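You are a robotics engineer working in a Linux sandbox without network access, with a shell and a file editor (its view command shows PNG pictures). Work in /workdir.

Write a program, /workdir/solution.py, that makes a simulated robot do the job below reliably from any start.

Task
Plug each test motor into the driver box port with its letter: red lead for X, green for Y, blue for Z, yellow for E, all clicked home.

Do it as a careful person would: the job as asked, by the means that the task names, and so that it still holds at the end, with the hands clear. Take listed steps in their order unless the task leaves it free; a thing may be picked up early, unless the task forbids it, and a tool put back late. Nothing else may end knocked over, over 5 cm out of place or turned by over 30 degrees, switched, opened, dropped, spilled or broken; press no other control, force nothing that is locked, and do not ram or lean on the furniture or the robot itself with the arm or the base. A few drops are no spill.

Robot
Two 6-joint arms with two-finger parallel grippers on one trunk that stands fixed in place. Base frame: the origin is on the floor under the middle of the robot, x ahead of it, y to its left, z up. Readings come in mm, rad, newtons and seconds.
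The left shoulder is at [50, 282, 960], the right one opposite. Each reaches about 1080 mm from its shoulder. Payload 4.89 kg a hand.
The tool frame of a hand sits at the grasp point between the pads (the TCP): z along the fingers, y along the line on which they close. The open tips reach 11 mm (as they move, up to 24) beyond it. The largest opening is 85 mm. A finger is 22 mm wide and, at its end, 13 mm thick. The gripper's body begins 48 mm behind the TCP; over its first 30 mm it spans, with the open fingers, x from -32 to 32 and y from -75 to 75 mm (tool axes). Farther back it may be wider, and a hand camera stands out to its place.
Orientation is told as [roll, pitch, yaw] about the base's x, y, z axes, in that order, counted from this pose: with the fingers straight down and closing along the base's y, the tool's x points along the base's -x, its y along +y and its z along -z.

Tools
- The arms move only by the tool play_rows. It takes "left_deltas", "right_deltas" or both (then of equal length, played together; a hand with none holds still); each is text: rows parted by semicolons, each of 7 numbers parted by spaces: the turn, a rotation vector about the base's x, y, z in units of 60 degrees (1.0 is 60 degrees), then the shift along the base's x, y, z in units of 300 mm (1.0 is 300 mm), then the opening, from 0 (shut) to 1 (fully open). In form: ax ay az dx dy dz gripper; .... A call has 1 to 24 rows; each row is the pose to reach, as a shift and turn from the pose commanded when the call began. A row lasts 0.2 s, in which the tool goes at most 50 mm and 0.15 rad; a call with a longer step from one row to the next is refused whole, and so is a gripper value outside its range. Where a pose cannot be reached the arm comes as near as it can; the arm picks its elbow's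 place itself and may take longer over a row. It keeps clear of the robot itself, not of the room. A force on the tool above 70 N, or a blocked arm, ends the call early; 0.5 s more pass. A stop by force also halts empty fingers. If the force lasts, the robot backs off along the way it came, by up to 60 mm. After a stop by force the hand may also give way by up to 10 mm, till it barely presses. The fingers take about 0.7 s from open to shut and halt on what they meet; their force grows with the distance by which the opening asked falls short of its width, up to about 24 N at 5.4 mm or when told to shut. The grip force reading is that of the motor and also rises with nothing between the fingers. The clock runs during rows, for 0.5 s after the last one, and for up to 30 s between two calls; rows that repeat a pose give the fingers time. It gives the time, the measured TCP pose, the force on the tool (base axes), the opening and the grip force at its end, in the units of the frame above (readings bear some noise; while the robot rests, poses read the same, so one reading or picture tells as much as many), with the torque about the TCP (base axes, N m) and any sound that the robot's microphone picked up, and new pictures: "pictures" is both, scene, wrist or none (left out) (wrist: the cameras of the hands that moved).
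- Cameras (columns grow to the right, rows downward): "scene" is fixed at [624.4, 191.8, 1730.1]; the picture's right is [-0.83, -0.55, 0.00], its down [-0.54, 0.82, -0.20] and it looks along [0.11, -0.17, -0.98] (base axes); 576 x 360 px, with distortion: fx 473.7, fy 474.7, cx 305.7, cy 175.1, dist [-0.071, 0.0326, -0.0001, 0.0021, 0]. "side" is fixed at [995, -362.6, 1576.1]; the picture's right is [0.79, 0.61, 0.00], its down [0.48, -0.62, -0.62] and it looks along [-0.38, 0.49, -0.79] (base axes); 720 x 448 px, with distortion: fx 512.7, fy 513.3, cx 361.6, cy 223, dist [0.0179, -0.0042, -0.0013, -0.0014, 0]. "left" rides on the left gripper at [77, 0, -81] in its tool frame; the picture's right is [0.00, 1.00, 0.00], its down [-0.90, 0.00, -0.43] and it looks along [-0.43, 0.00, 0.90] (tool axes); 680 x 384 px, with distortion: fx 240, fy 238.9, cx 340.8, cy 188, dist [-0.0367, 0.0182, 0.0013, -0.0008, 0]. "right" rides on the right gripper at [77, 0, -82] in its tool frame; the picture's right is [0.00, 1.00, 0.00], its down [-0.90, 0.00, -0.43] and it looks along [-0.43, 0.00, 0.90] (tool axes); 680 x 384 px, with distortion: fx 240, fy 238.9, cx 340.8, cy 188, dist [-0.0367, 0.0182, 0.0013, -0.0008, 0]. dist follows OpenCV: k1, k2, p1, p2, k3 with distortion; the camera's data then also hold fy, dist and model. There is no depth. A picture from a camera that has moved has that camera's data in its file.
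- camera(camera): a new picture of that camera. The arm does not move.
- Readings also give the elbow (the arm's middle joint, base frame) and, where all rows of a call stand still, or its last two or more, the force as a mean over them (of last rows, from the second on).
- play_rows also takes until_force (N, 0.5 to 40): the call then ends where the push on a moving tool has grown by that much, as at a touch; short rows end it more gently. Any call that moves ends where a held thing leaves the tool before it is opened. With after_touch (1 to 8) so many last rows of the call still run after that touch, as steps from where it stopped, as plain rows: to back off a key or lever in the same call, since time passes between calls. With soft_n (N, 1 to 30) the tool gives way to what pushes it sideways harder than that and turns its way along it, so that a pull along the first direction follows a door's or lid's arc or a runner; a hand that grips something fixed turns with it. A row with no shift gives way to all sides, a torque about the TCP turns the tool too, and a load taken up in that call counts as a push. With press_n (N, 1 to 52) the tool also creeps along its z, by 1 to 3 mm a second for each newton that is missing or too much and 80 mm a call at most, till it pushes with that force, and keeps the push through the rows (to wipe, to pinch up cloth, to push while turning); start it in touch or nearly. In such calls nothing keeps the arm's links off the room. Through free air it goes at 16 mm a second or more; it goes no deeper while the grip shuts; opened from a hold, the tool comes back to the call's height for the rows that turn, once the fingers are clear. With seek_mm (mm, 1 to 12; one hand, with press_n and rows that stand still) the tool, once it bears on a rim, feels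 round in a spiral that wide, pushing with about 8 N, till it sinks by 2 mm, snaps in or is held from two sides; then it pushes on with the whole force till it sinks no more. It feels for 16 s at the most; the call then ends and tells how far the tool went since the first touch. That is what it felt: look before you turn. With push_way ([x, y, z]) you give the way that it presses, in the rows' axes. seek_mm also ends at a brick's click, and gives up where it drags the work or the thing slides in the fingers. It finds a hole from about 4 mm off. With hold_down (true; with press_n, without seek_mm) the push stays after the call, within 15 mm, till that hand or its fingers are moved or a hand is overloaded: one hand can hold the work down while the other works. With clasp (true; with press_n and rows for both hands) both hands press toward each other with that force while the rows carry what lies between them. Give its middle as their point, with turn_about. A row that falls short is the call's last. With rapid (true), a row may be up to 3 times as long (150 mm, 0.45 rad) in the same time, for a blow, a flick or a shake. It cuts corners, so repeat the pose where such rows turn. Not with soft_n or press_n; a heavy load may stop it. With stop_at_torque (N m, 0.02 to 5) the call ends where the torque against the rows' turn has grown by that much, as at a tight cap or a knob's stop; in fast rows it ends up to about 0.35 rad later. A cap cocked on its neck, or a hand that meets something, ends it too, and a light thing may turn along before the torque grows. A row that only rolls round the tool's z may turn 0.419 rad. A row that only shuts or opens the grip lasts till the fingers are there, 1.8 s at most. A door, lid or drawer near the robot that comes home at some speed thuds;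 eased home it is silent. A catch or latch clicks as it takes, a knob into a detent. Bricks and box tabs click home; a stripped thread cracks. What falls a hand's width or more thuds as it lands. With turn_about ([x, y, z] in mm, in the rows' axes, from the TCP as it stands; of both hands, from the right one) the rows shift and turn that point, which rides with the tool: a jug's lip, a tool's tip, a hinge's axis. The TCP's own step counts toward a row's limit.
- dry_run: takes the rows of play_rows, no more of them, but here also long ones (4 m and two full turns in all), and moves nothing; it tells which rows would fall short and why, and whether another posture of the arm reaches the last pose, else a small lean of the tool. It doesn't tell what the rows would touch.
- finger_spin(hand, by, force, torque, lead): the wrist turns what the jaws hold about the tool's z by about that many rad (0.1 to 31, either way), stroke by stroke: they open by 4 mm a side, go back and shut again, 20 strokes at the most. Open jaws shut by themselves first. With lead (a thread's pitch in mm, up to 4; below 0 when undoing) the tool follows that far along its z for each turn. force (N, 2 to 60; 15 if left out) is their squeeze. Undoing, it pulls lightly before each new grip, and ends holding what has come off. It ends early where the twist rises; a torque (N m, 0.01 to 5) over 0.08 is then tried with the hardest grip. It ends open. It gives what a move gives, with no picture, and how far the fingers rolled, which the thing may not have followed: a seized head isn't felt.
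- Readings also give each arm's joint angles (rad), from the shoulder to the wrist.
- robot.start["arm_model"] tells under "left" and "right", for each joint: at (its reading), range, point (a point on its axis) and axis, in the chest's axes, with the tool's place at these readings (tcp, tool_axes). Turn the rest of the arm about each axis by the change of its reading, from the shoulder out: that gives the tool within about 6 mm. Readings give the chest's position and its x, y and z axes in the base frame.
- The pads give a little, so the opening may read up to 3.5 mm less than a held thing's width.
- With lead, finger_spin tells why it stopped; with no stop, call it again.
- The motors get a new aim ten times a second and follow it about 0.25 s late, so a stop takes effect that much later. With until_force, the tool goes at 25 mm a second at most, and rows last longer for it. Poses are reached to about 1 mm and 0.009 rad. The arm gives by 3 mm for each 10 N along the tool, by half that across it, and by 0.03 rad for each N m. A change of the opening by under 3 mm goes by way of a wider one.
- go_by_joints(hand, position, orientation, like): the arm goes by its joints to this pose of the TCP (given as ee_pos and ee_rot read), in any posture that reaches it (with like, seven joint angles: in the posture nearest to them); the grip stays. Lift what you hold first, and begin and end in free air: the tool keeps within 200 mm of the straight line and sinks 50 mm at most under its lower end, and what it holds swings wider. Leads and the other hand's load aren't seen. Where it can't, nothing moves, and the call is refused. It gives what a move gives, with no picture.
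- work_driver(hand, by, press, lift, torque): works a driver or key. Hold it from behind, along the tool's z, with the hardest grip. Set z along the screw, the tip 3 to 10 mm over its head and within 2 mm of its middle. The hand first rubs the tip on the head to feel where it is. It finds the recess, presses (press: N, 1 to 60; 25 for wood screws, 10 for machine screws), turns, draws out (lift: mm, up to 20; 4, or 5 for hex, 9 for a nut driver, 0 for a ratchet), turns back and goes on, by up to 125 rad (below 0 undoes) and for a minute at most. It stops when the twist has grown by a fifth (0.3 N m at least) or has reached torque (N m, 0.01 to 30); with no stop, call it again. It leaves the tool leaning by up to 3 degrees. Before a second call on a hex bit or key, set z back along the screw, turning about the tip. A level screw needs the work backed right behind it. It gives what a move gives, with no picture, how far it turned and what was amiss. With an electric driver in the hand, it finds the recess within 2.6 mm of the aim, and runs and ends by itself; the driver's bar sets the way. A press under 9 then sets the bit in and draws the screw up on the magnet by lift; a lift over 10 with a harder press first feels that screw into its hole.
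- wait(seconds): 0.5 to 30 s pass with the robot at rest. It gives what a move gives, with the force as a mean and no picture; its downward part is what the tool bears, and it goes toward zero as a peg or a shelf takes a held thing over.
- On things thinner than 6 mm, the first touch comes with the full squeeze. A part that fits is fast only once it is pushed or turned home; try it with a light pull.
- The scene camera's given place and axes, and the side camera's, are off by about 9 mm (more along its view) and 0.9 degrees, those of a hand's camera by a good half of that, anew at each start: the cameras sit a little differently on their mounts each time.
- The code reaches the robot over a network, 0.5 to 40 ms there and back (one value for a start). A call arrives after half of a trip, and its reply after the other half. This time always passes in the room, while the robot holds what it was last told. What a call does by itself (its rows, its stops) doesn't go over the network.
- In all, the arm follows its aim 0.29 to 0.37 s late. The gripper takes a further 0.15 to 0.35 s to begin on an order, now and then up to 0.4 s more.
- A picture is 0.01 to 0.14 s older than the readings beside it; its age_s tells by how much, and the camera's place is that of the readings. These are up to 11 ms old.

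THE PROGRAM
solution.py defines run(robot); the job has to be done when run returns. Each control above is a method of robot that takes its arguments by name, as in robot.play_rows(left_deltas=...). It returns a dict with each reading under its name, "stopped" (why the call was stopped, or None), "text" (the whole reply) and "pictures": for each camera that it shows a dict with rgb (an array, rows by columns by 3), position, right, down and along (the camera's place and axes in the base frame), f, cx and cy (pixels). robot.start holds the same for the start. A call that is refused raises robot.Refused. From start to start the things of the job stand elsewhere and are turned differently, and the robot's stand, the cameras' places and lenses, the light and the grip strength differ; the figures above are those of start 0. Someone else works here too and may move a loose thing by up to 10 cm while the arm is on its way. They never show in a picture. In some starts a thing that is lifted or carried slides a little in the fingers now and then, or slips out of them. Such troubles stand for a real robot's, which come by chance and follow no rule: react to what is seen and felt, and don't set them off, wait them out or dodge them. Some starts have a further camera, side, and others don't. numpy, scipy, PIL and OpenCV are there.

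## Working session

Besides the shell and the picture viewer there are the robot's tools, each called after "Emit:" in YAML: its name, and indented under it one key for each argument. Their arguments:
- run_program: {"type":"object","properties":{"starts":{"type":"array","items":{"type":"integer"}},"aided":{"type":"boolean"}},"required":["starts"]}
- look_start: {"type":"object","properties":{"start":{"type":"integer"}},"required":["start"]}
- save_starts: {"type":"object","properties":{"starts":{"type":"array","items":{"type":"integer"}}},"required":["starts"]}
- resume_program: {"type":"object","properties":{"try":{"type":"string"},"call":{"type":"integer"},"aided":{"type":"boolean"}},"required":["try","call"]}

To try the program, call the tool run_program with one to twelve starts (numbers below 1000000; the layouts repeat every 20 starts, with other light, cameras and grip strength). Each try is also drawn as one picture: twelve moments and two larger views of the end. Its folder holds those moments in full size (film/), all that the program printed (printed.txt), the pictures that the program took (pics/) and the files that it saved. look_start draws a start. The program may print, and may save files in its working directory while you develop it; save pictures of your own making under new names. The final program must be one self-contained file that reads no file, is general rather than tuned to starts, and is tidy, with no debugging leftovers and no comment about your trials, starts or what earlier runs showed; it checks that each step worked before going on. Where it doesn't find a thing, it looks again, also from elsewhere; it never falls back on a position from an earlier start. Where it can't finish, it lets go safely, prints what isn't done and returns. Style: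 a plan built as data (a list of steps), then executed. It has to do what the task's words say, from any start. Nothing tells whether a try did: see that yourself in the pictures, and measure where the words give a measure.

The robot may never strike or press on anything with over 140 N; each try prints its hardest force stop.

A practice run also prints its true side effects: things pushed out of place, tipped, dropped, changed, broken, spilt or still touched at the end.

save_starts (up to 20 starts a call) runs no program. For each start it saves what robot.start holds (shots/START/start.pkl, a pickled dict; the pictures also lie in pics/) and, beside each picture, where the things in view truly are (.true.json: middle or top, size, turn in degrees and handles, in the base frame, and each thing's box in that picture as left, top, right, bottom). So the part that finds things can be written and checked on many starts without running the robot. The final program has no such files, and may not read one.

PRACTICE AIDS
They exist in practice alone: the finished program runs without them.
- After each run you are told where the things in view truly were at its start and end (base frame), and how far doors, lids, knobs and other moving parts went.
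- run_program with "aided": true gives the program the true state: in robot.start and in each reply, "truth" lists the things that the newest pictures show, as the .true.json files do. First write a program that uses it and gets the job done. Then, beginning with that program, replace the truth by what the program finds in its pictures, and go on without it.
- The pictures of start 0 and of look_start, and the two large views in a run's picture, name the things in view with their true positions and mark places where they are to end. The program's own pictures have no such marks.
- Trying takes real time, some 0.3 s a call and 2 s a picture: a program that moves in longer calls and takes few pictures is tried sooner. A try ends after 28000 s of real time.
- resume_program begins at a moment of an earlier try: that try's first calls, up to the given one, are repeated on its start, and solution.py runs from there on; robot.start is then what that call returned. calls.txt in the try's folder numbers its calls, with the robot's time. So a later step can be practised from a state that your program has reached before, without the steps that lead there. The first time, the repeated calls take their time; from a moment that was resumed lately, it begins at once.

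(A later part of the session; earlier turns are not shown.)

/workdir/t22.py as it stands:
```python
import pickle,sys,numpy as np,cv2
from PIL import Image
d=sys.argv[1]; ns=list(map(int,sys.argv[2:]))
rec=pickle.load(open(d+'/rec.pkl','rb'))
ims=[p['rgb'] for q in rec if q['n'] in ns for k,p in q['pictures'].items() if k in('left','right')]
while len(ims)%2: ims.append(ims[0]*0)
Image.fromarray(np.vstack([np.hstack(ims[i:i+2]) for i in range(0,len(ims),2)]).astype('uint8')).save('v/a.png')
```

View /workdir/v/a.png

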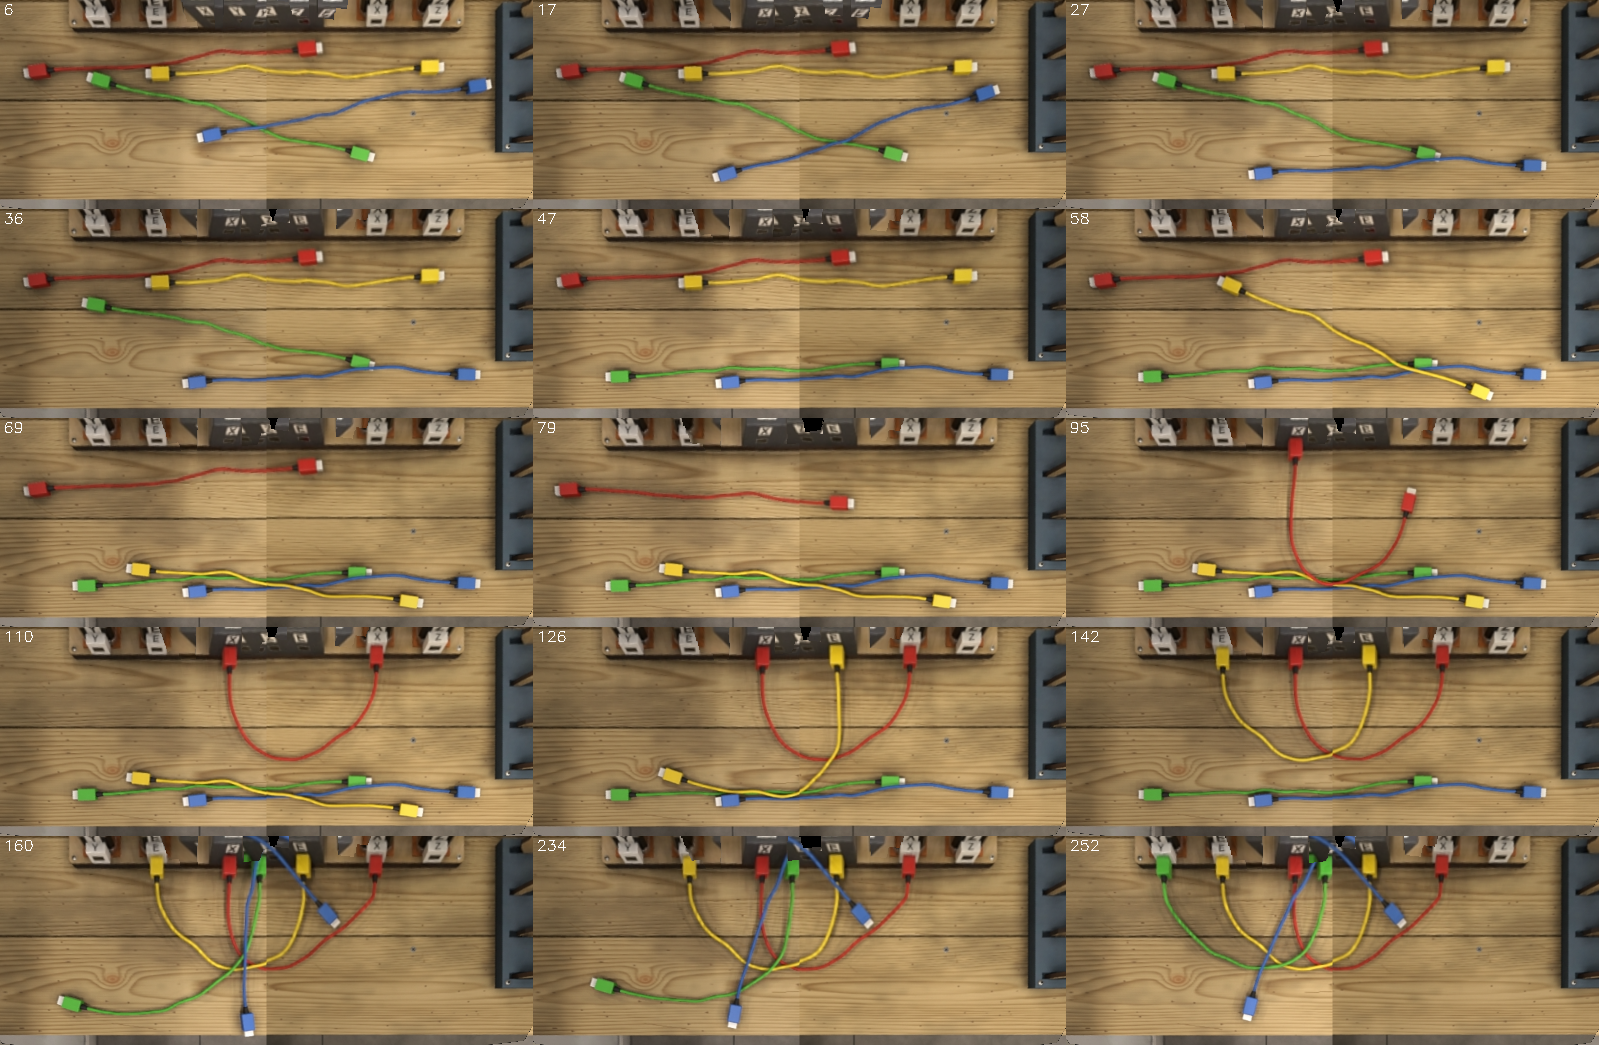

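```bash
cd /workdir && awk '/^   #14[3-9] |^   #15[0-9] |^   #16[0-9] |^   #17[0-3] / || (f&&/^ /&&!/^   #/){print substr($0,1,175); f=1} /#173 /{exit}' runs/018_start129/log.txt; python t22.py runs/018_start129 144 148 150 149 | head
```

```text
   #143 344.7 l(-191.9 295.5 230.5|0 0 -0) off [-1.9  0.5  0.5] F[-0.3 -1.  -0.2] o22.6 r(-171.0 -124.1 58.3|-89 -20 0) off [-0.8 -0.1  1.6] F[-0.6 -0.3 -0.1] o26.6   
   #144 345.5 r(-171.0 -124.1 58.3|-89 -20 0) off [-0.  -0.1 -0. ] F[-0.4 -0.2  0.1] o26.6 {'pictures': 'wrist'}  
 closer green (-170.2 -125.5 7.0|-90 3 2) -> (-171.2 -125.5 6.0|-91 0 -0) true (-171.0 -125.8 5.9|-91 0 0) 0.87 1.00
 sides ('right', '(-171.2 -124.0 8.8|-91 -20 0)', 27.0, 2.06, None)
   #145 346.9 r(-170.2 -124.4 30.8|-91 -20 0) off [ 1.  -0.5  0.1] F[ 0.6 -0.2  0.1] o26.6   
   #146 349.6 r(-171.3 -124.1 8.7|-91 -20 0) off [-0.1 -0.2 -0. ] F[-0.9  0.6 -0.4] o26.6 {'until_force': 4.0}  
   #147 351.1 r(-171.2 -124.0 9.0|-91 -20 0) off [0.  0.1 0.3] F[-0.2  0.2  0.6] o15.8   
   #148 351.9 r(-171.2 -124.0 9.0|-91 -20 0) off [0. 0. 0.] F[ 0.3 -0.1  0.8] o15.8 {'pictures': 'wrist'}  
 in hand green (-171.2 -125.5 6.0|-91 -0 0) -> (-171.2 -125.0 6.4|-91 -1 0) true (-170.9 -125.8 5.9|-92 0 0) rel (-0.0 0.0 -2.7|-0 19 -0)
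   #149 355.3 r(-172.9 -65.3 57.1|-21 -19 -0) off [-145.1  -84.3   28.9] F[ 0.5  0.1 -0.4] o15.8   
   #150 358.4 r(-29.0 17.5 27.5|0 -19 0) off [-1.2 -1.4 -0.7] F[-3.1  0.  -0.8] o15.8   
   #151 359.2 r(-28.8 17.4 27.7|0 -19 0) off [ 0.2 -0.1  0.2] F[-2.2 -0.3 -0.4] o15.8 {'pictures': 'wrist'}  
 in hand green (-28.0 17.5 25.1|0 0 0) -> (-27.6 17.5 24.8|0 0 0) true (-27.0 17.2 24.9|-1 1 0) rel (0.2 0.0 -3.2|-0 19 -0)
   #152 360.3 r(-26.6 18.9 28.8|-0 -19 0) off [-1.4 -0.1  0.2] F[-4.5  0.7 -0.7] o15.8   
   #153 361.4 r(-26.0 18.9 28.4|-0 -19 0) off [-0.4 -0.  -0.3] F[-5.4  0.5 -0.6] o15.8   
   #154 362.5 r(-25.2 19.4 28.2|0 -19 -0) off [ 0.3  0.5 -0.3] F[-4.5 -0.5 -1.3] o15.8   
 aim (-12.0 0.4 -0.4|0 0 -0)
   #155 364.8 r(-22.1 20.3 29.1|-0 -19 0) off [-5.4  1.3  0.6] F[-0.5  0.  -1.8] o15.8 {'until_force': 6} stopped in row 9 (right hand): the force on the tool changed by as mu
 touched (-8.9 1.3 0.6|-0 -0 0)
   #156 375.4 r(-14.2 18.9 31.7|-0 -18 -1) off [ 7.9 -1.4  2.5] F[-7.4 -1.7 -0.4] o15.8 {'press_n': 16, 'seek_mm': 5} stopped in row 4 (right hand): it sank and bears again, o
   #157 376.8 r(-14.2 18.9 31.6|-0 -18 -1) off [-14.   0.  -0.] F[-0.4  0.1 -0.9] o15.8 {'until_force': np.float64(8.629410213499789)} stopped in row 4 (right hand): the force
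 pushed (-1.0 -0.1 3.1|-0 1 -1)
   #158 378.6 r(-14.4 18.8 31.9|-0 -18 -1) off [-0.2 -0.1  0.3] F[-1.8 -0.1  0.1] o22.9   
   #159 379.9 r(-25.1 20.2 96.1|-0 -18 -1) off [-0.7  1.4 -0.8] F[-0.6  0.8  0. ] o22.9   
   #160 382.2 l(-105.0 99.5 201.4|0 -0 -10) off [ 0.  -0.5  1.4] F[ 0.5 -0.9 -0. ] o22.6 r(-104.3 -101.8 199.3|0 -0 10) off [ 0.7 -1.8 -0.7] F[-0.8 -0.4  0.1] o22.9 {'pictures
   #161 387.6 l(-164.6 59.4 135.3|-95 -16 -13) off [46.3 32.  82.1] F[-0.5 -0.2 -0.1] o26.7 r(-152.8 -210.9 217.7|-0 0 4) off [ 37.2  84.1 -12.3] F[0.8 0.3 0.7] o22.9   
   #162 390.6 l(-210.2 25.7 53.4|-171 -20 -0) off [ 0.7 -1.7  0.2] F[ 0.3 -0.5 -0.4] o26.7 r(-189.7 -295.1 229.5|0 0 -0) off [ 0.3 -0.1 -0.5] F[ 0.8 -0.3  0. ] o22.9   
   #163 391.5 l(-210.1 25.8 53.5|-171 -20 -0) off [0.1 0.1 0.1] F[ 0.1  0.  -0.1] o26.7 {'pictures': 'wrist'}  
 closer blue (-212.4 27.2 7.7|-171 -0 2) -> (-211.9 27.3 5.9|-172 1 0) true (-212.0 27.8 6.1|-172 4 0) 0.97 1.00
 sides ('left', '(-210.4 27.5 5.3|-172 -20 0)', 27.0, 1.02, None)
   #164 392.9 l(-210.6 28.9 27.6|-173 -20 0) off [-0.2  1.4  0.4] F[-0.1 -0.6  0.5] o26.7   
   #165 394.0 l(-210.8 27.7 27.6|-173 -20 0) off [-0.3 -0.2  0.3] F[-0.1  0.7 -0.1] o26.7   
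   #166 396.6 l(-210.9 27.9 5.0|-172 -20 0) off [-0.5  0.3 -0.2] F[-0.6 -1.2 -0.4] o26.7 {'until_force': 4.0}  
   #167 397.9 l(-210.8 28.0 5.1|-172 -20 -0) off [0.1 0.1 0.1] F[0.1 0.2 0.1] o16.2   
   #168 402.3 l(-198.4 83.6 45.3|174 -20 -1) off [ -32.1 -240.1   26.2] F[ 0.3 -0.6 -0.3] o16.2 {'until_force': 8}  ['left hand out of reach, approached as far as the arm can:
   #169 403.4 l(-198.3 84.7 44.2|174 -20 -1) off [ -32.  -238.9   39.3] F[-1.1  0.  -0.4] o16.2 {'until_force': 2}  ['left hand out of reach, approached as far as the arm can:
   #170 405.2 l(-198.3 84.7 44.3|174 -20 -1) off [0.  0.  0.1] F[ 0.  -0.  -0.2] o22.2   
   #171 406.5 l(-208.1 85.6 109.8|174 -20 -1) off [0.1 0.9 0.5] F[-0.  -0.7  0.2] o22.2   
   #172 407.4 l(-207.8 84.9 110.0|173 -20 -1) off [-102.8  -15.1  -90. ] F[-0.1 -1.3  0.5] o22.2 r(-185.8 -286.8 228.4|0 0 0) off [ -80.8 -186.8   28.4] F[-0.3 -1.   0. ] o22.
   #173 408.4 l(-207.7 83.8 111.4|173 -20 -1) off [-102.7  -16.2  -88.6] F[-0.7  0.  -1. ] o22.2 r(-182.8 -278.4 228.1|-0 -0 1) off [ -77.8 -178.4   28.1] F[ 0.7 -0.7  0.2] o2
```

View /workdir/v/a.png

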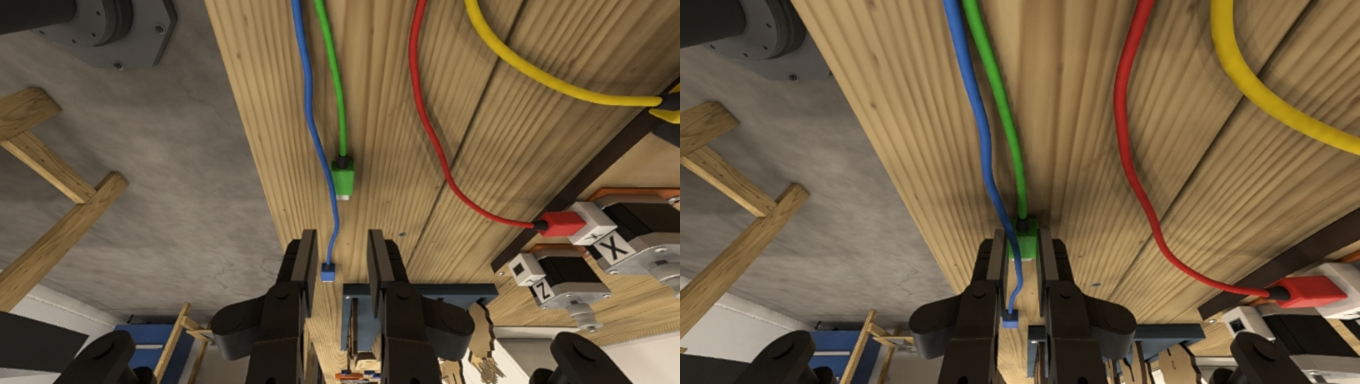

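```bash
cd /workdir && ls && wc -l src/*.py && cat src/a_head.py src/b_rig.py
```

```text
ba0.py
build.sh
built.py
cl.sh
dev.py
e0.npy
e1.py
ed.py
exp_cal.py
explib.py
firsts.pkl
geo.py
layouts.py
lg.sh
meas0.py
meas1.py
meas2.py
mkexp.py
pics
rigs.pkl
runs
shots
sm.sh
solution.py
src
src_v1
src_v2
src_v3
start0
t1.py
t10.py
t11.py
t12.py
t13.py
t14.py
t15.py
t16.py
t17.py
t18.py
t19.py
t2.py
t20.py
t21.py
t22.py
t23.py
t24.py
t25.py
t26.py
t27.py
t3.py
t4.py
t5.py
t6.py
t7.py
t8.py
t9.py
top.py
v
viz.py
  165 src/a_head.py
  194 src/b_rig.py
  231 src/c_leads.py
  105 src/e_arms.py
  323 src/f_grasps.py
  573 src/g_job.py
   47 src/z_debug.py
 1638 total
"""Plug four test motors into their driver box ports with the leads of their colours.

The rig is found in the pictures, its letters are read, and both hand cameras are calibrated on it. The job is then a
list of steps, one for each socket. Lengths are in mm. The rig's frame has its origin on the table under the middle of
the box's front, x into the sockets, y to the left and z up. A plug's frame has its origin in the middle of its
coloured body, x toward its nose and z through a broad side. A hand's frame has its origin between the shut fingertips,
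x away from the camera and z toward the wrist.
"""
import copy
import itertools
import re
from collections import Counter
from dataclasses import dataclass
from functools import lru_cache

import cv2
import numpy as np
from scipy import ndimage, optimize
from scipy.sparse import coo_matrix, csgraph
from scipy.spatial.distance import cdist
from scipy.spatial.transform import Rotation

LEAD_OF = {"X": "red", "Y": "green", "Z": "blue", "E": "yellow"}
HANDS = ("left", "right")
SIDE = {"left": 1, "right": -1}

# The rig.
PORT_Y = (57.0, 19.0, -19.0, -57.0)
MOTOR_Y = (225.0, 150.0, -150.0, -225.0)
SOCKET_Z = 25.6
BOX_TOP = 54.0
TABLE_EDGE = -238.0

# A lead.
BODY = np.array([12.0, 8.0, 6.0])  # half sizes
NOSE_TIP = 20.0
BOOT_END = -20.0
CABLE_START = np.array([BOOT_END - 3, 0, 0])
CABLE_LENGTH = 330.0
SPINE = np.linspace([BOOT_END, 0, 0], [NOSE_TIP, 0, 0], 11)

EX, EY, EZ = np.eye(3)


# ---------------------------------------------------------------- geometry

def turn(yaw=0.0, pitch=0.0, roll=0.0):
    """The rotation by these angles (degrees) about z, then the new y, then the new x."""
    return Rotation.from_euler("xyz", [roll, pitch, yaw], degrees=True).as_matrix()


def wrap(degrees):
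    return (degrees + 180.0) % 360.0 - 180.0


@dataclass
class Pose:
    p: np.ndarray
    R: np.ndarray

    def __matmul__(self, other):
        return Pose(self.p + self.R @ other.p, self.R @ other.R)

    def __call__(self, points):
        return np.asarray(points, float) @ self.R.T + self.p

    def inv(self):
        return Pose(-self.R.T @ self.p, self.R.T)

    def shifted(self, by):
        return Pose(self.p + by, self.R)

    def nudged(self, step):
        """This pose after a small shift (step[:3]) and turn (step[3:], rad) in its own axes."""
        return self @ Pose(np.asarray(step[:3], float), cv2.Rodrigues(np.asarray(step[3:], float))[0])

    def step_to(self, other):
        """The step for which nudged gives the other pose."""
        return np.r_[self.R.T @ (other.p - self.p), cv2.Rodrigues(self.R.T @ other.R)[0].ravel()]

    @property
    def heading(self):
        return np.degrees(np.arctan2(self.R[1, 0], self.R[0, 0]))


def place(x, y, z, yaw=0.0, pitch=0.0, roll=0.0):
    return Pose(np.array([x, y, z], float), turn(yaw, pitch, roll))


def corners(low, high):
    return np.array(list(itertools.product(*zip(low, high))), float)


def sample(image, uv, outside=0.0):
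    """The image's values at these pixel places, interpolated."""
    flat = np.ascontiguousarray(uv, np.float32).reshape(-1, 2)
    pad = -len(flat) % 1024
    grid = np.vstack([flat, np.zeros((pad, 2), np.float32)]).reshape(-1, 1024, 2)
    values = cv2.remap(image, grid, None, cv2.INTER_LINEAR, borderValue=(float(outside),) * 4)
    return values.reshape(-1, *image.shape[2:])[:len(flat)].reshape(uv.shape[:-1] + image.shape[2:])


def plane_grid(middle, right, down, width, height, scale):
    """Points of a rectangle in space, laid out as a picture with `scale` pixels a mm."""
    across = (np.arange(round(width * scale)) - (round(width * scale) - 1) / 2) / scale
    along = (np.arange(round(height * scale)) - (round(height * scale) - 1) / 2) / scale
    return np.asarray(middle, float) + across[None, :, None] * right + along[:, None, None] * down


# ---------------------------------------------------------------- pictures

def finger_parts(opening):
    """The corners (hand's frame) of each finger's pad, back, knuckle and inner link."""
    gap, rise = opening / 2, 13.0 * (max(opening - 12.0, 0.0) / 73.0) ** 2
    parts = [corners((-11, gap, rise), (11, gap + 8, rise + 8)),
             corners((-11, gap, rise + 8), (11, gap + 13, rise + 41)),
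             corners((-13, gap, rise + 41), (13, gap + 31, rise + 62)),
             np.vstack([corners((-17, gap, rise + 46), (17, gap + 15, rise + 46)),
                        corners((-19, 6, 116), (19, 21, 116))])]
    return parts + [part * [1, -1, 1] for part in parts]


class View:
    """One picture with its camera, placed in `frame`. A hand's picture also knows that hand's pose and opening."""

    def __init__(self, picture, frame, hand=None, pose=None, opening=None):
        self.rgb = np.asarray(picture["rgb"], np.float32)
        self.grey = self.rgb.mean(axis=2)
        u, _, vt = np.linalg.svd(np.array([picture["right"], picture["down"], picture["along"]], float).T)
        self.told = self.camera = frame.inv() @ Pose(np.array(picture["position"], float), u @ vt)
        self.focus = np.array([picture["f"], picture.get("fy", picture["f"])], float)
        self.centre = np.array([picture["cx"], picture["cy"]], float)
        self.dist = np.array(picture.get("dist", np.zeros(5)), float)
        self.hand, self.pose, self.opening = hand, pose, opening
        self.cache = {}
        self.correct(np.zeros(6))

    def correct(self, mount_error):
        """Apply the error of the camera's mount, and mark the pixels that the hand doesn't hide."""
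        self.camera = self.told.nudged(mount_error)
        self.open = np.ones(self.grey.shape, np.float32)
        if self.hand:
            for part in finger_parts(self.opening):
                outline = cv2.convexHull(np.round(self.project(self.pose(part))).astype(np.int32))
                cv2.fillConvexPoly(self.open, outline, 0.0)
        return self

    def whole(self):
        """This view with no pixel marked as hidden, for what lies between the fingers."""
        view = copy.copy(self)
        view.open = np.ones_like(self.open)
        return view

    def project(self, points, camera=None):
        """Pixel places of points; what is far out of view lands outside the picture."""
        camera = camera or self.camera
        local = (points - camera.p) @ camera.R
        depth = np.maximum(local[..., 2], 1.0)
        x, y = local[..., 0] / depth, local[..., 1] / depth
        k1, k2, p1, p2, k3 = self.dist
        r2 = np.minimum(x * x + y * y, 3.0)
        radial = 1 + r2 * (k1 + r2 * (k2 + r2 * k3))
        bent = np.stack([x * radial + 2 * p1 * x * y + p2 * (r2 + 2 * x * x),
                         y * radial + 2 * p2 * x * y + p1 * (r2 + 2 * y * y)], axis=-1)
        return np.clip(bent * self.focus + self.centre, -3000, 3000)


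# ---------------------------------------------------------------- the rig in pictures

STROKES = {"X": [(-1, -1, 1, 1), (1, -1, -1, 1)],
           "Y": [(-1, -1, 0, 0.1), (1, -1, 0, 0.1), (0, 0.1, 0, 1)],
           "Z": [(-0.9, -1, 0.9, -1), (0.9, -1, -0.9, 1), (-0.9, 1, 0.9, 1)],
           "E": [(-0.85, -1, -0.85, 1), (-0.85, -1, 0.95, -1), (-0.85, 0, 0.8, 0), (-0.85, 1, 0.95, 1)]}


def pattern(size, scale, ground, patches, letter=None, letter_height=0.0):
    """A grey drawing: rectangles (x, y, width, height, shade) and a letter on a ground, counted from its middle."""
    fine = 8
    shape = np.round(np.array(size) * scale).astype(int)
    image = np.full((shape[1] * fine, shape[0] * fine), ground, np.float32)

    def pixel(x, y):
        return tuple(int(round(v)) for v in (np.array([x, y]) * scale + shape / 2) * fine - 0.5)

    for x, y, width, height, shade in patches:
        cv2.rectangle(image, pixel(x - width / 2, y - height / 2), pixel(x + width / 2, y + height / 2), shade, -1)
    for x0, y0, x1, y1 in STROKES.get(letter, []):
        w, h = 0.36 * letter_height, 0.44 * letter_height
        cv2.line(image, pixel(x0 * w, y0 * h), pixel(x1 * w, y1 * h), 0.1, round(0.14 * letter_height * scale * fine))
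    return cv2.resize(image, tuple(shape), interpolation=cv2.INTER_AREA)


@dataclass
class Mark:
    """A flat patch of the rig with a known look."""
    kind: str
    middle: np.ndarray
    down: np.ndarray
    size: tuple
    ground: float
    patches: list
    letter_height: float = 0.0
    letter: str = None


def rig_marks():
    marks = []
    for y in PORT_Y:
        marks += [Mark("box top", np.array([18.0, y, BOX_TOP]), -EX, (30, 30), 0.35, [(0, 0, 23, 23, 1.0)], 17.0),
                  Mark("box front", np.array([-0.3, y, 43.8]), -EZ, (21, 18), 0.3, [(0, 0, 14.5, 13.5, 1.0)], 10.5),
                  Mark("port", np.array([-0.4, y, SOCKET_Z]), -EZ, (21, 14), 0.35,
                       [(0, 0, 15, 8.8, 0.7), (0, 0, 13, 6.8, 0.25)])]
    for y in MOTOR_Y:
        marks += [Mark("motor", np.array([11.6, y, 46.1]), -EZ, (16, 15), 0.8, [], 13.0),
                  Mark("housing", np.array([-0.3, y, SOCKET_Z]), -EZ, (21, 17), 1.0, [(0, 0, 14, 7.8, 0.25)])]
    return marks


def peak(scores):
    """The highest score and its place (column, row) from the middle, to a fraction of a pixel."""
    row, column = np.unravel_index(np.argmax(scores), scores.shape)
    at = np.array([column, row], float)
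    if not (0 < row < scores.shape[0] - 1 and 0 < column < scores.shape[1] - 1):
        return -1.0, at
    for axis, (a, b, c) in enumerate((scores[row, column - 1:column + 2], scores[row - 1:row + 2, column])):
        at[axis] += 0.5 * (a - c) / min(a - 2 * b + c, -1e-9)
    return float(scores[row, column]), at - (np.array(scores.shape[::-1]) - 1) / 2


def mark_scores(view, rig, mark, reach, scale, letter=None):
    """How well a mark matches at each place within `reach` of where it is expected; None if it can't be seen well."""
    right, down, middle = rig.R @ -EY, rig.R @ mark.down, rig(mark.middle)
    pixels = view.project(plane_grid(middle, right, down, *mark.size, 0.5))
    step = np.array([pixels[0, 1] - pixels[0, 0], pixels[1, 0] - pixels[0, 0]]) / 2
    facing = np.cross(down, right) @ (view.camera.p - middle) > 0
    if not facing or np.linalg.svd(step, compute_uv=False)[1] < 0.3 or sample(view.open, pixels).min() < 0.5:
        return None
    grid = plane_grid(middle, right, down, mark.size[0] + 2 * reach, mark.size[1] + 2 * reach, scale)
    drawn = pattern(mark.size, scale, mark.ground, mark.patches, letter or mark.letter, mark.letter_height)
    blur = np.minimum(0.7 / np.linalg.norm(step, axis=1), 2) * scale
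    drawn = cv2.GaussianBlur(drawn, (0, 0), sigmaX=blur[0], sigmaY=blur[1], borderType=cv2.BORDER_REPLICATE)
    return cv2.matchTemplate(sample(view.grey, view.project(grid)), drawn, cv2.TM_CCOEFF_NORMED)


def match_mark(view, rig, mark, reach, letter=None):
    """The score and pixel place of a mark near where it is expected."""
    scores = mark_scores(view, rig, mark, reach, 3.0, letter)
    if scores is None:
        return -1.0, None
    score, at = peak(scores)
    return score, view.project(rig(mark.middle + (at[0] * -EY + at[1] * mark.down) / 3.0))


def match_box(view, rig, marks):
    """Sightings of the box's marks, matched all together, for a camera that may be well off its told place."""
    shifts = np.array(list(itertools.product(np.arange(-16, 16.1, 1.0), repeat=3)))
    eye, seen, rows = rig.inv()(view.camera.p), [], []
    for mark in marks:
        scores = mark_scores(view, rig, mark, 36.0, 1.0) if mark.middle[1] in PORT_Y else None
        if scores is not None:
            normal, lines = np.cross(mark.down, EY), mark.middle + shifts - eye
            off = eye + lines * ((mark.middle - eye) @ normal / (lines @ normal))[:, None] - mark.middle
            rows.append(sample(scores, np.c_[off @ -EY, off @ mark.down] + 36.0))
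            seen.append(mark)
    if len(seen) < 4:
        return []
    best = np.argmax((np.maximum(rows, 0) ** 2).sum(axis=0))
    found = [(view, m, view.project(rig(m.middle + shifts[best]))) for m, row in zip(seen, rows) if row[best] > 0.45]
    return found if len(found) >= 4 else []


def spot_box(view):
    """The score of the best match for the row of labels on the box in one picture, and the rig's rough pose by it."""
    scale, level = 0.6, view.camera.p[2] - 250.0 if view.hand else 800.0
    size = 900 if view.hand else 1100
    middle = np.r_[view.camera.p[:2] + view.camera.R[:2, 2] * 300 if view.hand else [850, 0], level]
    flat = sample(view.grey, view.project(plane_grid(middle, -EY, -EX, size, size, scale)), view.grey.mean())
    best = (-1.0, None)
    for yaw in range(-36, 37, 6):
        spin = cv2.getRotationMatrix2D(((len(flat) - 1) / 2,) * 2, -yaw, 1.0)
        turned = cv2.warpAffine(flat, spin, flat.shape, borderValue=float(flat.mean()))
        for zoom in 1.06 ** (np.arange(-10, 10) if view.hand else np.arange(-3, 4)):
            drawn = pattern((160, 40), scale * zoom, 0.3, [(y, 0, w, h, shade) for y in PORT_Y
                                                           for w, h, shade in ((23, 23, 1.0), (11, 16, 0.6))])
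            score, at = peak(cv2.matchTemplate(turned, drawn, cv2.TM_CCOEFF_NORMED))
            if score > best[0]:
                seen = middle + turn(yaw) @ np.array([-at[1], -at[0], 0]) / scale
                best = (score, place(*view.camera.p + (seen - view.camera.p) / zoom, yaw) @ place(-18, 0, -BOX_TOP))
    return best


def read_letters(views, rig, marks):
    """Give each label its letter; each letter is there once on the box and once on a motor. Tells the least margin."""
    margin = 1.0
    for kinds, places in ((("box top", "box front"), PORT_Y), (("motor",), MOTOR_Y)):
        votes = np.zeros((4, 4))
        for k, y in enumerate(places):
            rows = []
            for mark, view in itertools.product([m for m in marks if m.kind in kinds and m.middle[1] == y], views):
                found = [match_mark(view, rig, mark, 2.0, letter) for letter in LEAD_OF]
                if max(score for score, _ in found) > 0.6:
                    rows.append([max(score, 0.0) for score, _ in found])
            if rows:
                votes[k] = np.mean(rows, axis=0)
        ranked = sorted(itertools.permutations(range(4)), key=lambda order: -votes[range(4), order].sum())
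        margin = min(margin, votes[range(4), ranked[0]].sum() - votes[range(4), ranked[1]].sum())
        for mark in marks:
            if mark.kind in kinds:
                mark.letter = list(LEAD_OF)[ranked[0][places.index(mark.middle[1])]]
    return margin


def adjust(sightings, rig, mounts):
    """The rig's pose and the mount errors that best explain the sightings (view, mark, pixel), and the misfit left."""
    groups = [(view, np.array([m.middle for v, m, _ in sightings if v is view]),
               np.array([uv for v, _, uv in sightings if v is view])) for view in {s[0] for s in sightings}]
    spread = np.r_[[50, 50, 50, 10], [5, 5, 5, 0.008, 0.008, 0.008] * 2]

    def misfit(x, tolerance):
        errors, moved = {"left": x[4:10], "right": x[10:]}, rig @ place(*x[:4])
        off = np.concatenate([(view.project(moved(points), view.told.nudged(errors[view.hand])) - seen).ravel()
                              for view, points, seen in groups])
        return np.r_[tolerance * np.arcsinh(off / tolerance) / 0.3, x / spread]

    x = np.r_[np.zeros(4), mounts["left"], mounts["right"]]
    for tolerance in (3.0, 0.3):
        fit = optimize.least_squares(misfit, x, x_scale=spread, args=(tolerance,))
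        x = fit.x
    return rig @ place(*x[:4]), {"left": x[4:10], "right": x[10:]}, 0.3 * np.median(abs(fit.fun[:-len(x)]))


def find_rig(views):
    """The rig's pose and the mount errors, roughly, from a picture of each hand; None unless both show the box."""
    spots = [spot_box(view) for view in views]
    found = [match_box(view, rig, rig_marks()) if score > 0.5 else [] for view, (score, rig) in zip(views, spots)]
    if not all(found):
        return None
    rig, mounts, misfit = adjust(sum(found, []), spots[0][1], {hand: np.zeros(6) for hand in HANDS})
    return (rig, mounts) if misfit < 1.0 else None


def calibrate(views, rig, mounts, marks):
    """The rig's pose and the hand cameras' mount errors from close pictures of it; None if they don't fit."""
    for stage, reach in enumerate((None, 6.0, 3.0, 2.0)):
        for view in views:
            view.correct(mounts[view.hand])
        if stage == 2 and read_letters(views, rig, marks) < 0.1:
            return None
        if stage == 0:
            sightings = [sighting for view in views for sighting in match_box(view, rig, marks)]
        else:
            known = [mark for mark in marks if mark.patches or mark.letter]
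            found = [(view, mark, *match_mark(view, rig, mark, reach)) for view in views for mark in known]
            sightings = [(view, mark, uv) for view, mark, score, uv in found if score > (0.5 if stage == 1 else 0.7)]
        if len(sightings) < 8:
            return None
        rig, mounts, misfit = adjust(sightings, rig, mounts)
    enough = all(sum(view.hand == hand for view, _, _ in sightings) >= 15 for hand in HANDS)
    return (rig, mounts) if enough and misfit < 0.5 else None
```

```bash
cd /workdir && cat src/c_leads.py
```

```text
# ---------------------------------------------------------------- the leads in pictures

# Tints are log(red / green) and log(blue / green); DULL lies between grey and wood.
TINT = {"red": (1.04, -0.08), "green": (-0.67, -0.87), "blue": (-0.45, 0.53), "yellow": (0.12, -1.22)}
DULL = np.array([0.08, -0.18])
ROUNDING = 1.9  # of the body's edges
NOSE = (np.array([12.0, -6, -3]), np.array([NOSE_TIP, 6, 3]))
BOOT = (np.array([-26.0, -4, -4]), np.array([-12.0, 4, 4]))
INSIDE = np.array(list(itertools.product((-9, -4.5, 0, 4.5, 9), (-5, 0, 5), (-1, 4.5))), float)
BESIDE = np.array(list(itertools.product((-8, 0, 8), (-17, 17), (2,))), float)


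@dataclass(eq=False)
class Plug:
    colour: str
    pose: Pose


def tints(rgb):
    logs = np.log(rgb + 10)
    return logs[..., ::2] - logs[..., 1:2]


def tint_strength(rgb, colour):
    """How much colours lean toward a lead's: about 1 on its plugs, 0 on dull things."""
    tint, aim = tints(rgb) - DULL, TINT[colour] - DULL
    along, across = tint @ aim / (aim @ aim), abs(tint @ [aim[1], -aim[0]]) / (aim @ aim)
    return along - 3 * np.maximum(across - 0.05 - 0.3 * along, 0)


def colour_map(view, colour):
    """For each pixel, from 0 to 1, how much it shows this lead's colour."""
    if colour not in view.cache:
        view.cache[colour] = np.clip((tint_strength(view.rgb, colour) - 0.27) / 0.3, 0, 1).astype(np.float32)
    return view.cache[colour]


def colour_at(views, colour, points):
    """How much of the colour each view shows at these points; NaN where it can't see them."""
    pixels = [view.project(points) for view in views]
    return np.array([np.where(sample(view.open, uv) > 0.5, sample(colour_map(view, colour), uv), np.nan)
                     for view, uv in zip(views, pixels)])


def agreed(values):
    """The least of the views' values; 0 where none has one."""
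    return np.nan_to_num(np.fmin.reduce(values, axis=0))


def behind(box, eye, points):
    """Which points a box (low and high corner) hides from an eye."""
    line = points - eye
    cuts = (np.array(box)[:, None] - eye) / np.where(abs(line) < 1e-9, 1e-9, line)
    enter, leave = cuts.min(axis=0).max(axis=-1), cuts.max(axis=0).min(axis=-1)
    return (enter < leave) & (enter < 1)


def outline(view, pose):
    """Points (plug's frame) on the body's outline in a view, with their pixel places and outward directions."""
    eye, core = pose.inv()(view.camera.p), BODY - ROUNDING
    points, runs = [], []
    for axis in range(3):
        a, b = (axis + 1) % 3, (axis + 2) % 3
        for sign_a, sign_b in itertools.product((-1, 1), repeat=2):
            if (sign_a * eye[a] > core[a]) != (sign_b * eye[b] > core[b]):
                for t in np.linspace(-0.8, 0.8, round(core[axis] * 0.8) + 1):
                    points.append(core * np.roll([t, sign_a, sign_b], axis))
                    runs.append(np.eye(3)[axis])
    points, runs = np.array(points), np.array(runs)
    pixels = view.project(pose(points))
    run = view.project(pose(points + runs)) - pixels
    length = np.linalg.norm(run, axis=1)
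    out = run[:, ::-1] * [1, -1] / np.maximum(length, 1e-6)[:, None]
    out *= np.sign(((pixels - view.project(pose.p)) * out).sum(axis=1))[:, None]
    keep = ~behind(NOSE, eye, points) & ~behind(BOOT, eye, points) & (length > 0.3 * length.max())
    return points[keep], pixels[keep], out[keep]


def find_edges(view, colour, pose, reach):
    """Where the coloured body's edge lies, within `reach` mm of the outline at this pose."""
    points, pixels, out = outline(view, pose)
    scale = view.focus[0] / np.linalg.norm(pose.p - view.camera.p)
    pixels = pixels + out * ROUNDING * scale
    half = max(round(reach * scale * 2), 2)
    steps = np.arange(-half - 5, half + 6) / 2
    profile = sample(colour_map(view, colour), pixels[:, None] + steps[:, None] * out[:, None])
    drop = ndimage.correlate1d(profile, np.r_[np.ones(5), 0, -np.ones(5)] / 5, axis=1)[:, 5:-5]
    best = np.argmax(drop - 0.15 * abs(steps[5:-5]) / steps[-6], axis=1)
    found, good = pixels + steps[5 + best, None] * out, drop.max(axis=1) > 0.4
    # The edge is then set where half of the colour is gone, which is the same place on any background.
    for _ in range(2):
        rgb = sample(view.rgb, found[:, None] + np.arange(-2.5, 2.6, 0.5)[:, None] * out[:, None])
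        chroma = rgb - rgb.mean(axis=2, keepdims=True)
        outer = chroma[:, -2:].mean(axis=1, keepdims=True)
        contrast = chroma[:, :2].mean(axis=1, keepdims=True) - outer
        share = ((chroma - outer) * contrast).sum(axis=2) / ((contrast ** 2).sum(axis=2) + 1)
        found = found + (np.clip(share, 0, 1).mean(axis=1) - 0.5)[:, None] * 5.5 * out
    good &= sample(view.open, found + 2 * out) > 0.5
    return points[good], (found - out * ROUNDING * scale)[good], out[good]


def fit_plug(views, colour, pose, spread, prior=None):
    """The pose that fits the body's outline to the pictures, within a spread (mm, degrees) of the prior."""
    prior, spread = prior or pose, np.r_[spread[:3], np.radians(spread[3:])]
    for reach in (4.0, 2.0, 1.0):
        edges = [(view, *find_edges(view, colour, pose, reach)) for view in views]

        def misfit(step):
            moved = prior.nudged(step)
            off = [((view.project(moved(points)) - found) * out).sum(axis=1) for view, points, found, out in edges]
            return np.r_[np.arcsinh(np.concatenate(off) / (0.25 * reach)) * 0.4 * reach, step / spread]

        pose = prior.nudged(optimize.least_squares(misfit, prior.step_to(pose), x_scale=spread, xtol=1e-3).x)
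    return pose


def likeness(views, colour, poses):
    """For each pose, how well the body is filled with its colour, and how well a white nose and a black boot show."""
    points = np.array([pose(np.vstack([INSIDE, BESIDE])) for pose in poses])
    shown = colour_at(views, colour, points)
    fill = agreed(shown[..., :len(INSIDE)]).mean(axis=1) - 0.5 * agreed(shown[..., len(INSIDE):]).mean(axis=1)
    tips = np.array([pose([[17.5, -2.5, 2], [17.5, 2.5, 2], [-16, 0, 1.5], [-18, 0, 1]]) for pose in poses])
    white, black = [], []
    for view in views:
        level = np.median(sample(view.rgb, view.project(points[:, :len(INSIDE)])).max(axis=2), axis=1) + 10
        pixels = view.project(tips)
        rgb = sample(view.rgb, pixels) / level[:, None, None]
        seen = sample(view.open, pixels) > 0.5
        white.append((np.clip((rgb.min(axis=2) - 0.55) / 0.3, 0, 1) * seen)[:, :2].mean(axis=1))
        black.append((np.clip((0.7 - rgb.max(axis=2)) / 0.3, 0, 1) * seen)[:, 2:].mean(axis=1))
    return fill, (np.max(white, axis=0) + np.max(black, axis=0)) / 2


def search_plug(views, colour, poses):
    fill, ends = likeness(views, colour, poses)
    return poses[int(np.argmax(fill + 0.4 * ends))]


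def find_plugs(views, colour, seated, earlier=()):
    """The lead's loose plugs that show in these pictures of the work area, given the poses of its seated ones.

    A plug that was seen earlier is also known where its colour still shows from under another lead.
    """
    grids = np.array([plane_grid([-115, 20, z], -EY, -EX, 800, 380, 0.5) for z in (8, 17, 26, 36)])
    shown, plugs = colour_at(views, colour, grids), []
    searched = ndimage.uniform_filter(agreed(shown), (1, 25, 25)) > 0.55

    def rule_out(pose):
        for view, values in zip(views, shown):
            eye, points = pose.inv()(view.camera.p), pose.inv()(grids.reshape(-1, 3))
            values[behind((-BODY - 1, BODY + 1), eye, 2 * points - eye).reshape(values.shape)] = 0

    for pose in seated:
        rule_out(pose)
    for _ in range(6):
        solid = ndimage.uniform_filter(agreed(shown), (1, 6, 6)) * ~searched - 0.004 * grids[..., 2]
        best = np.unravel_index(np.argmax(solid), solid.shape)
        if solid[best] < 0.45 or len(plugs) + len(seated) == 2:
            break
        x, y, z = grids[best]
        searched[:, np.linalg.norm(grids[0, ..., :2] - [x, y], axis=-1) < 15] = True
        pose = search_plug(views, colour, [place(x + dx, y + dy, z - 2, yaw) for yaw in range(-180, 180, 12)
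                                           for dx, dy in itertools.product((-4, 0, 4), repeat=2)])
        fits = [fit_plug(views, colour, pose @ place(0, 0, 0, yaw), (6, 6, 4, 3, 4, 20)) for yaw in (0, 90)]
        pose = search_plug(views, colour, [fit @ place(0, 0, 0, yaw) for fit in fits for yaw in (0, 180)])
        (fill,), (ends,) = likeness(views, colour, [pose])
        apart = all(np.linalg.norm(pose.p - other.p) > 12 for other in seated + [plug.pose for plug in plugs])
        vivid = np.percentile([tint_strength(sample(v.rgb, v.project(pose(INSIDE))), colour) for v in views], 75) > 0.57
        if fill > 0.55 and ends > 0.25 and apart and vivid:
            plugs.append(Plug(colour, pose))
            rule_out(pose)
    for plug in earlier:
        apart = all(np.linalg.norm(plug.pose.p - other.pose.p) > 60 for other in plugs)
        if (len(plugs) + len(seated) < 2 and apart and likeness(views, colour, [plug.pose])[0][0] > 0.15
                and cables_at(views, colour, plug.pose, (-11, 9), 0, 9, 6)):
            plugs.append(plug)
    return plugs


def trace_cable(views, colour, start, end=None):
    """Points 1 mm apart along a lead's cable, from one place to another or else as far as the cable shows."""
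    grid = plane_grid([-115, 20, 3], -EY, -EX, 800, 380, 0.4)
    values = colour_at(views, colour, grid)
    shown = np.nansum(values, axis=0) / np.maximum(np.isfinite(values).sum(axis=0), 1) * (grid[..., 0] > TABLE_EDGE)
    cost, index = 1 / (0.04 + shown.ravel()), np.arange(shown.size).reshape(shown.shape)
    pairs = [(index[:, :-1], index[:, 1:]), (index[:-1], index[1:]), (index[:-1, :-1], index[1:, 1:]),
             (index[:-1, 1:], index[1:, :-1])]
    a, b = (np.concatenate([pair[k].ravel() for pair in pairs]) for k in (0, 1))
    places = grid.reshape(-1, 3)
    weights = np.linalg.norm(places[a] - places[b], axis=1) * (cost[a] + cost[b]) / 2

    def nearest(point):
        return int(np.argmin(np.linalg.norm(places[:, :2] - point[:2], axis=1)))

    graph = coo_matrix((weights, (a, b)), (shown.size,) * 2).tocsr()
    far, before = csgraph.dijkstra(graph, directed=False, indices=nearest(start), return_predecessors=True)
    chain = [int(np.argmax(far * (shown.ravel() > 0.45) * (far < 1100))) if end is None else nearest(end)]
    while before[chain[-1]] >= 0:
        chain.append(before[chain[-1]])
    path = ndimage.gaussian_filter1d(places[chain[::-1]], 2.0, axis=0, mode="nearest")
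    along = np.r_[0, np.cumsum(np.linalg.norm(np.diff(path, axis=0), axis=1))]
    return np.array([np.interp(np.arange(along[-1]), along, axis) for axis in path.T]).T


def showing(views, colour, other, cable):
    """For each view and point of a cable, how well it shows: about 1 when bare and 0 with the other lead on it."""
    run, shown = np.gradient(cable, axis=0), []
    across = np.cross(EZ, run) / np.linalg.norm(run, axis=1)[:, None]
    strip = cable[:, None] + np.arange(-7, 7.1, 0.5)[:, None] * across[:, None]
    for view in views:
        tint = tints(sample(view.rgb, view.project(strip)))
        rivals = np.median(tint[:, [0, -1]], axis=(0, 1)), np.array(TINT[other])
        shares = [(tint - rival) @ (TINT[colour] - rival) / np.sum((TINT[colour] - rival) ** 2) for rival in rivals]
        best = np.min(shares, axis=0).max(axis=1)
        shown.append(best / max(np.median(best), 0.1))
    return np.array(shown)


def lead_pixels(views, colours, points):
    """For each view, how many of these points show one of the colours."""
    return np.max([np.nan_to_num(colour_at(views, colour, points)) > 0.5 for colour in colours], axis=0).sum(axis=-1)


def cables_at(views, colour, pose, length, inner, outer, height):
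    """Whether another lead shows, in all views, in the strips on both sides of a pose's x axis."""
    strips = np.mgrid[length[0]:length[1] + 1:2.0, inner:outer + 1:1.5, height:height + 1].reshape(3, -1).T
    points = pose(np.vstack([strips, strips * [1, -1, 1]]))
    seeing = [view for view in views if sample(view.open, view.project(points)).mean() > 0.6]
    return bool(seeing) and lead_pixels(seeing, [other for other in TINT if other != colour], points).min() >= 3
```

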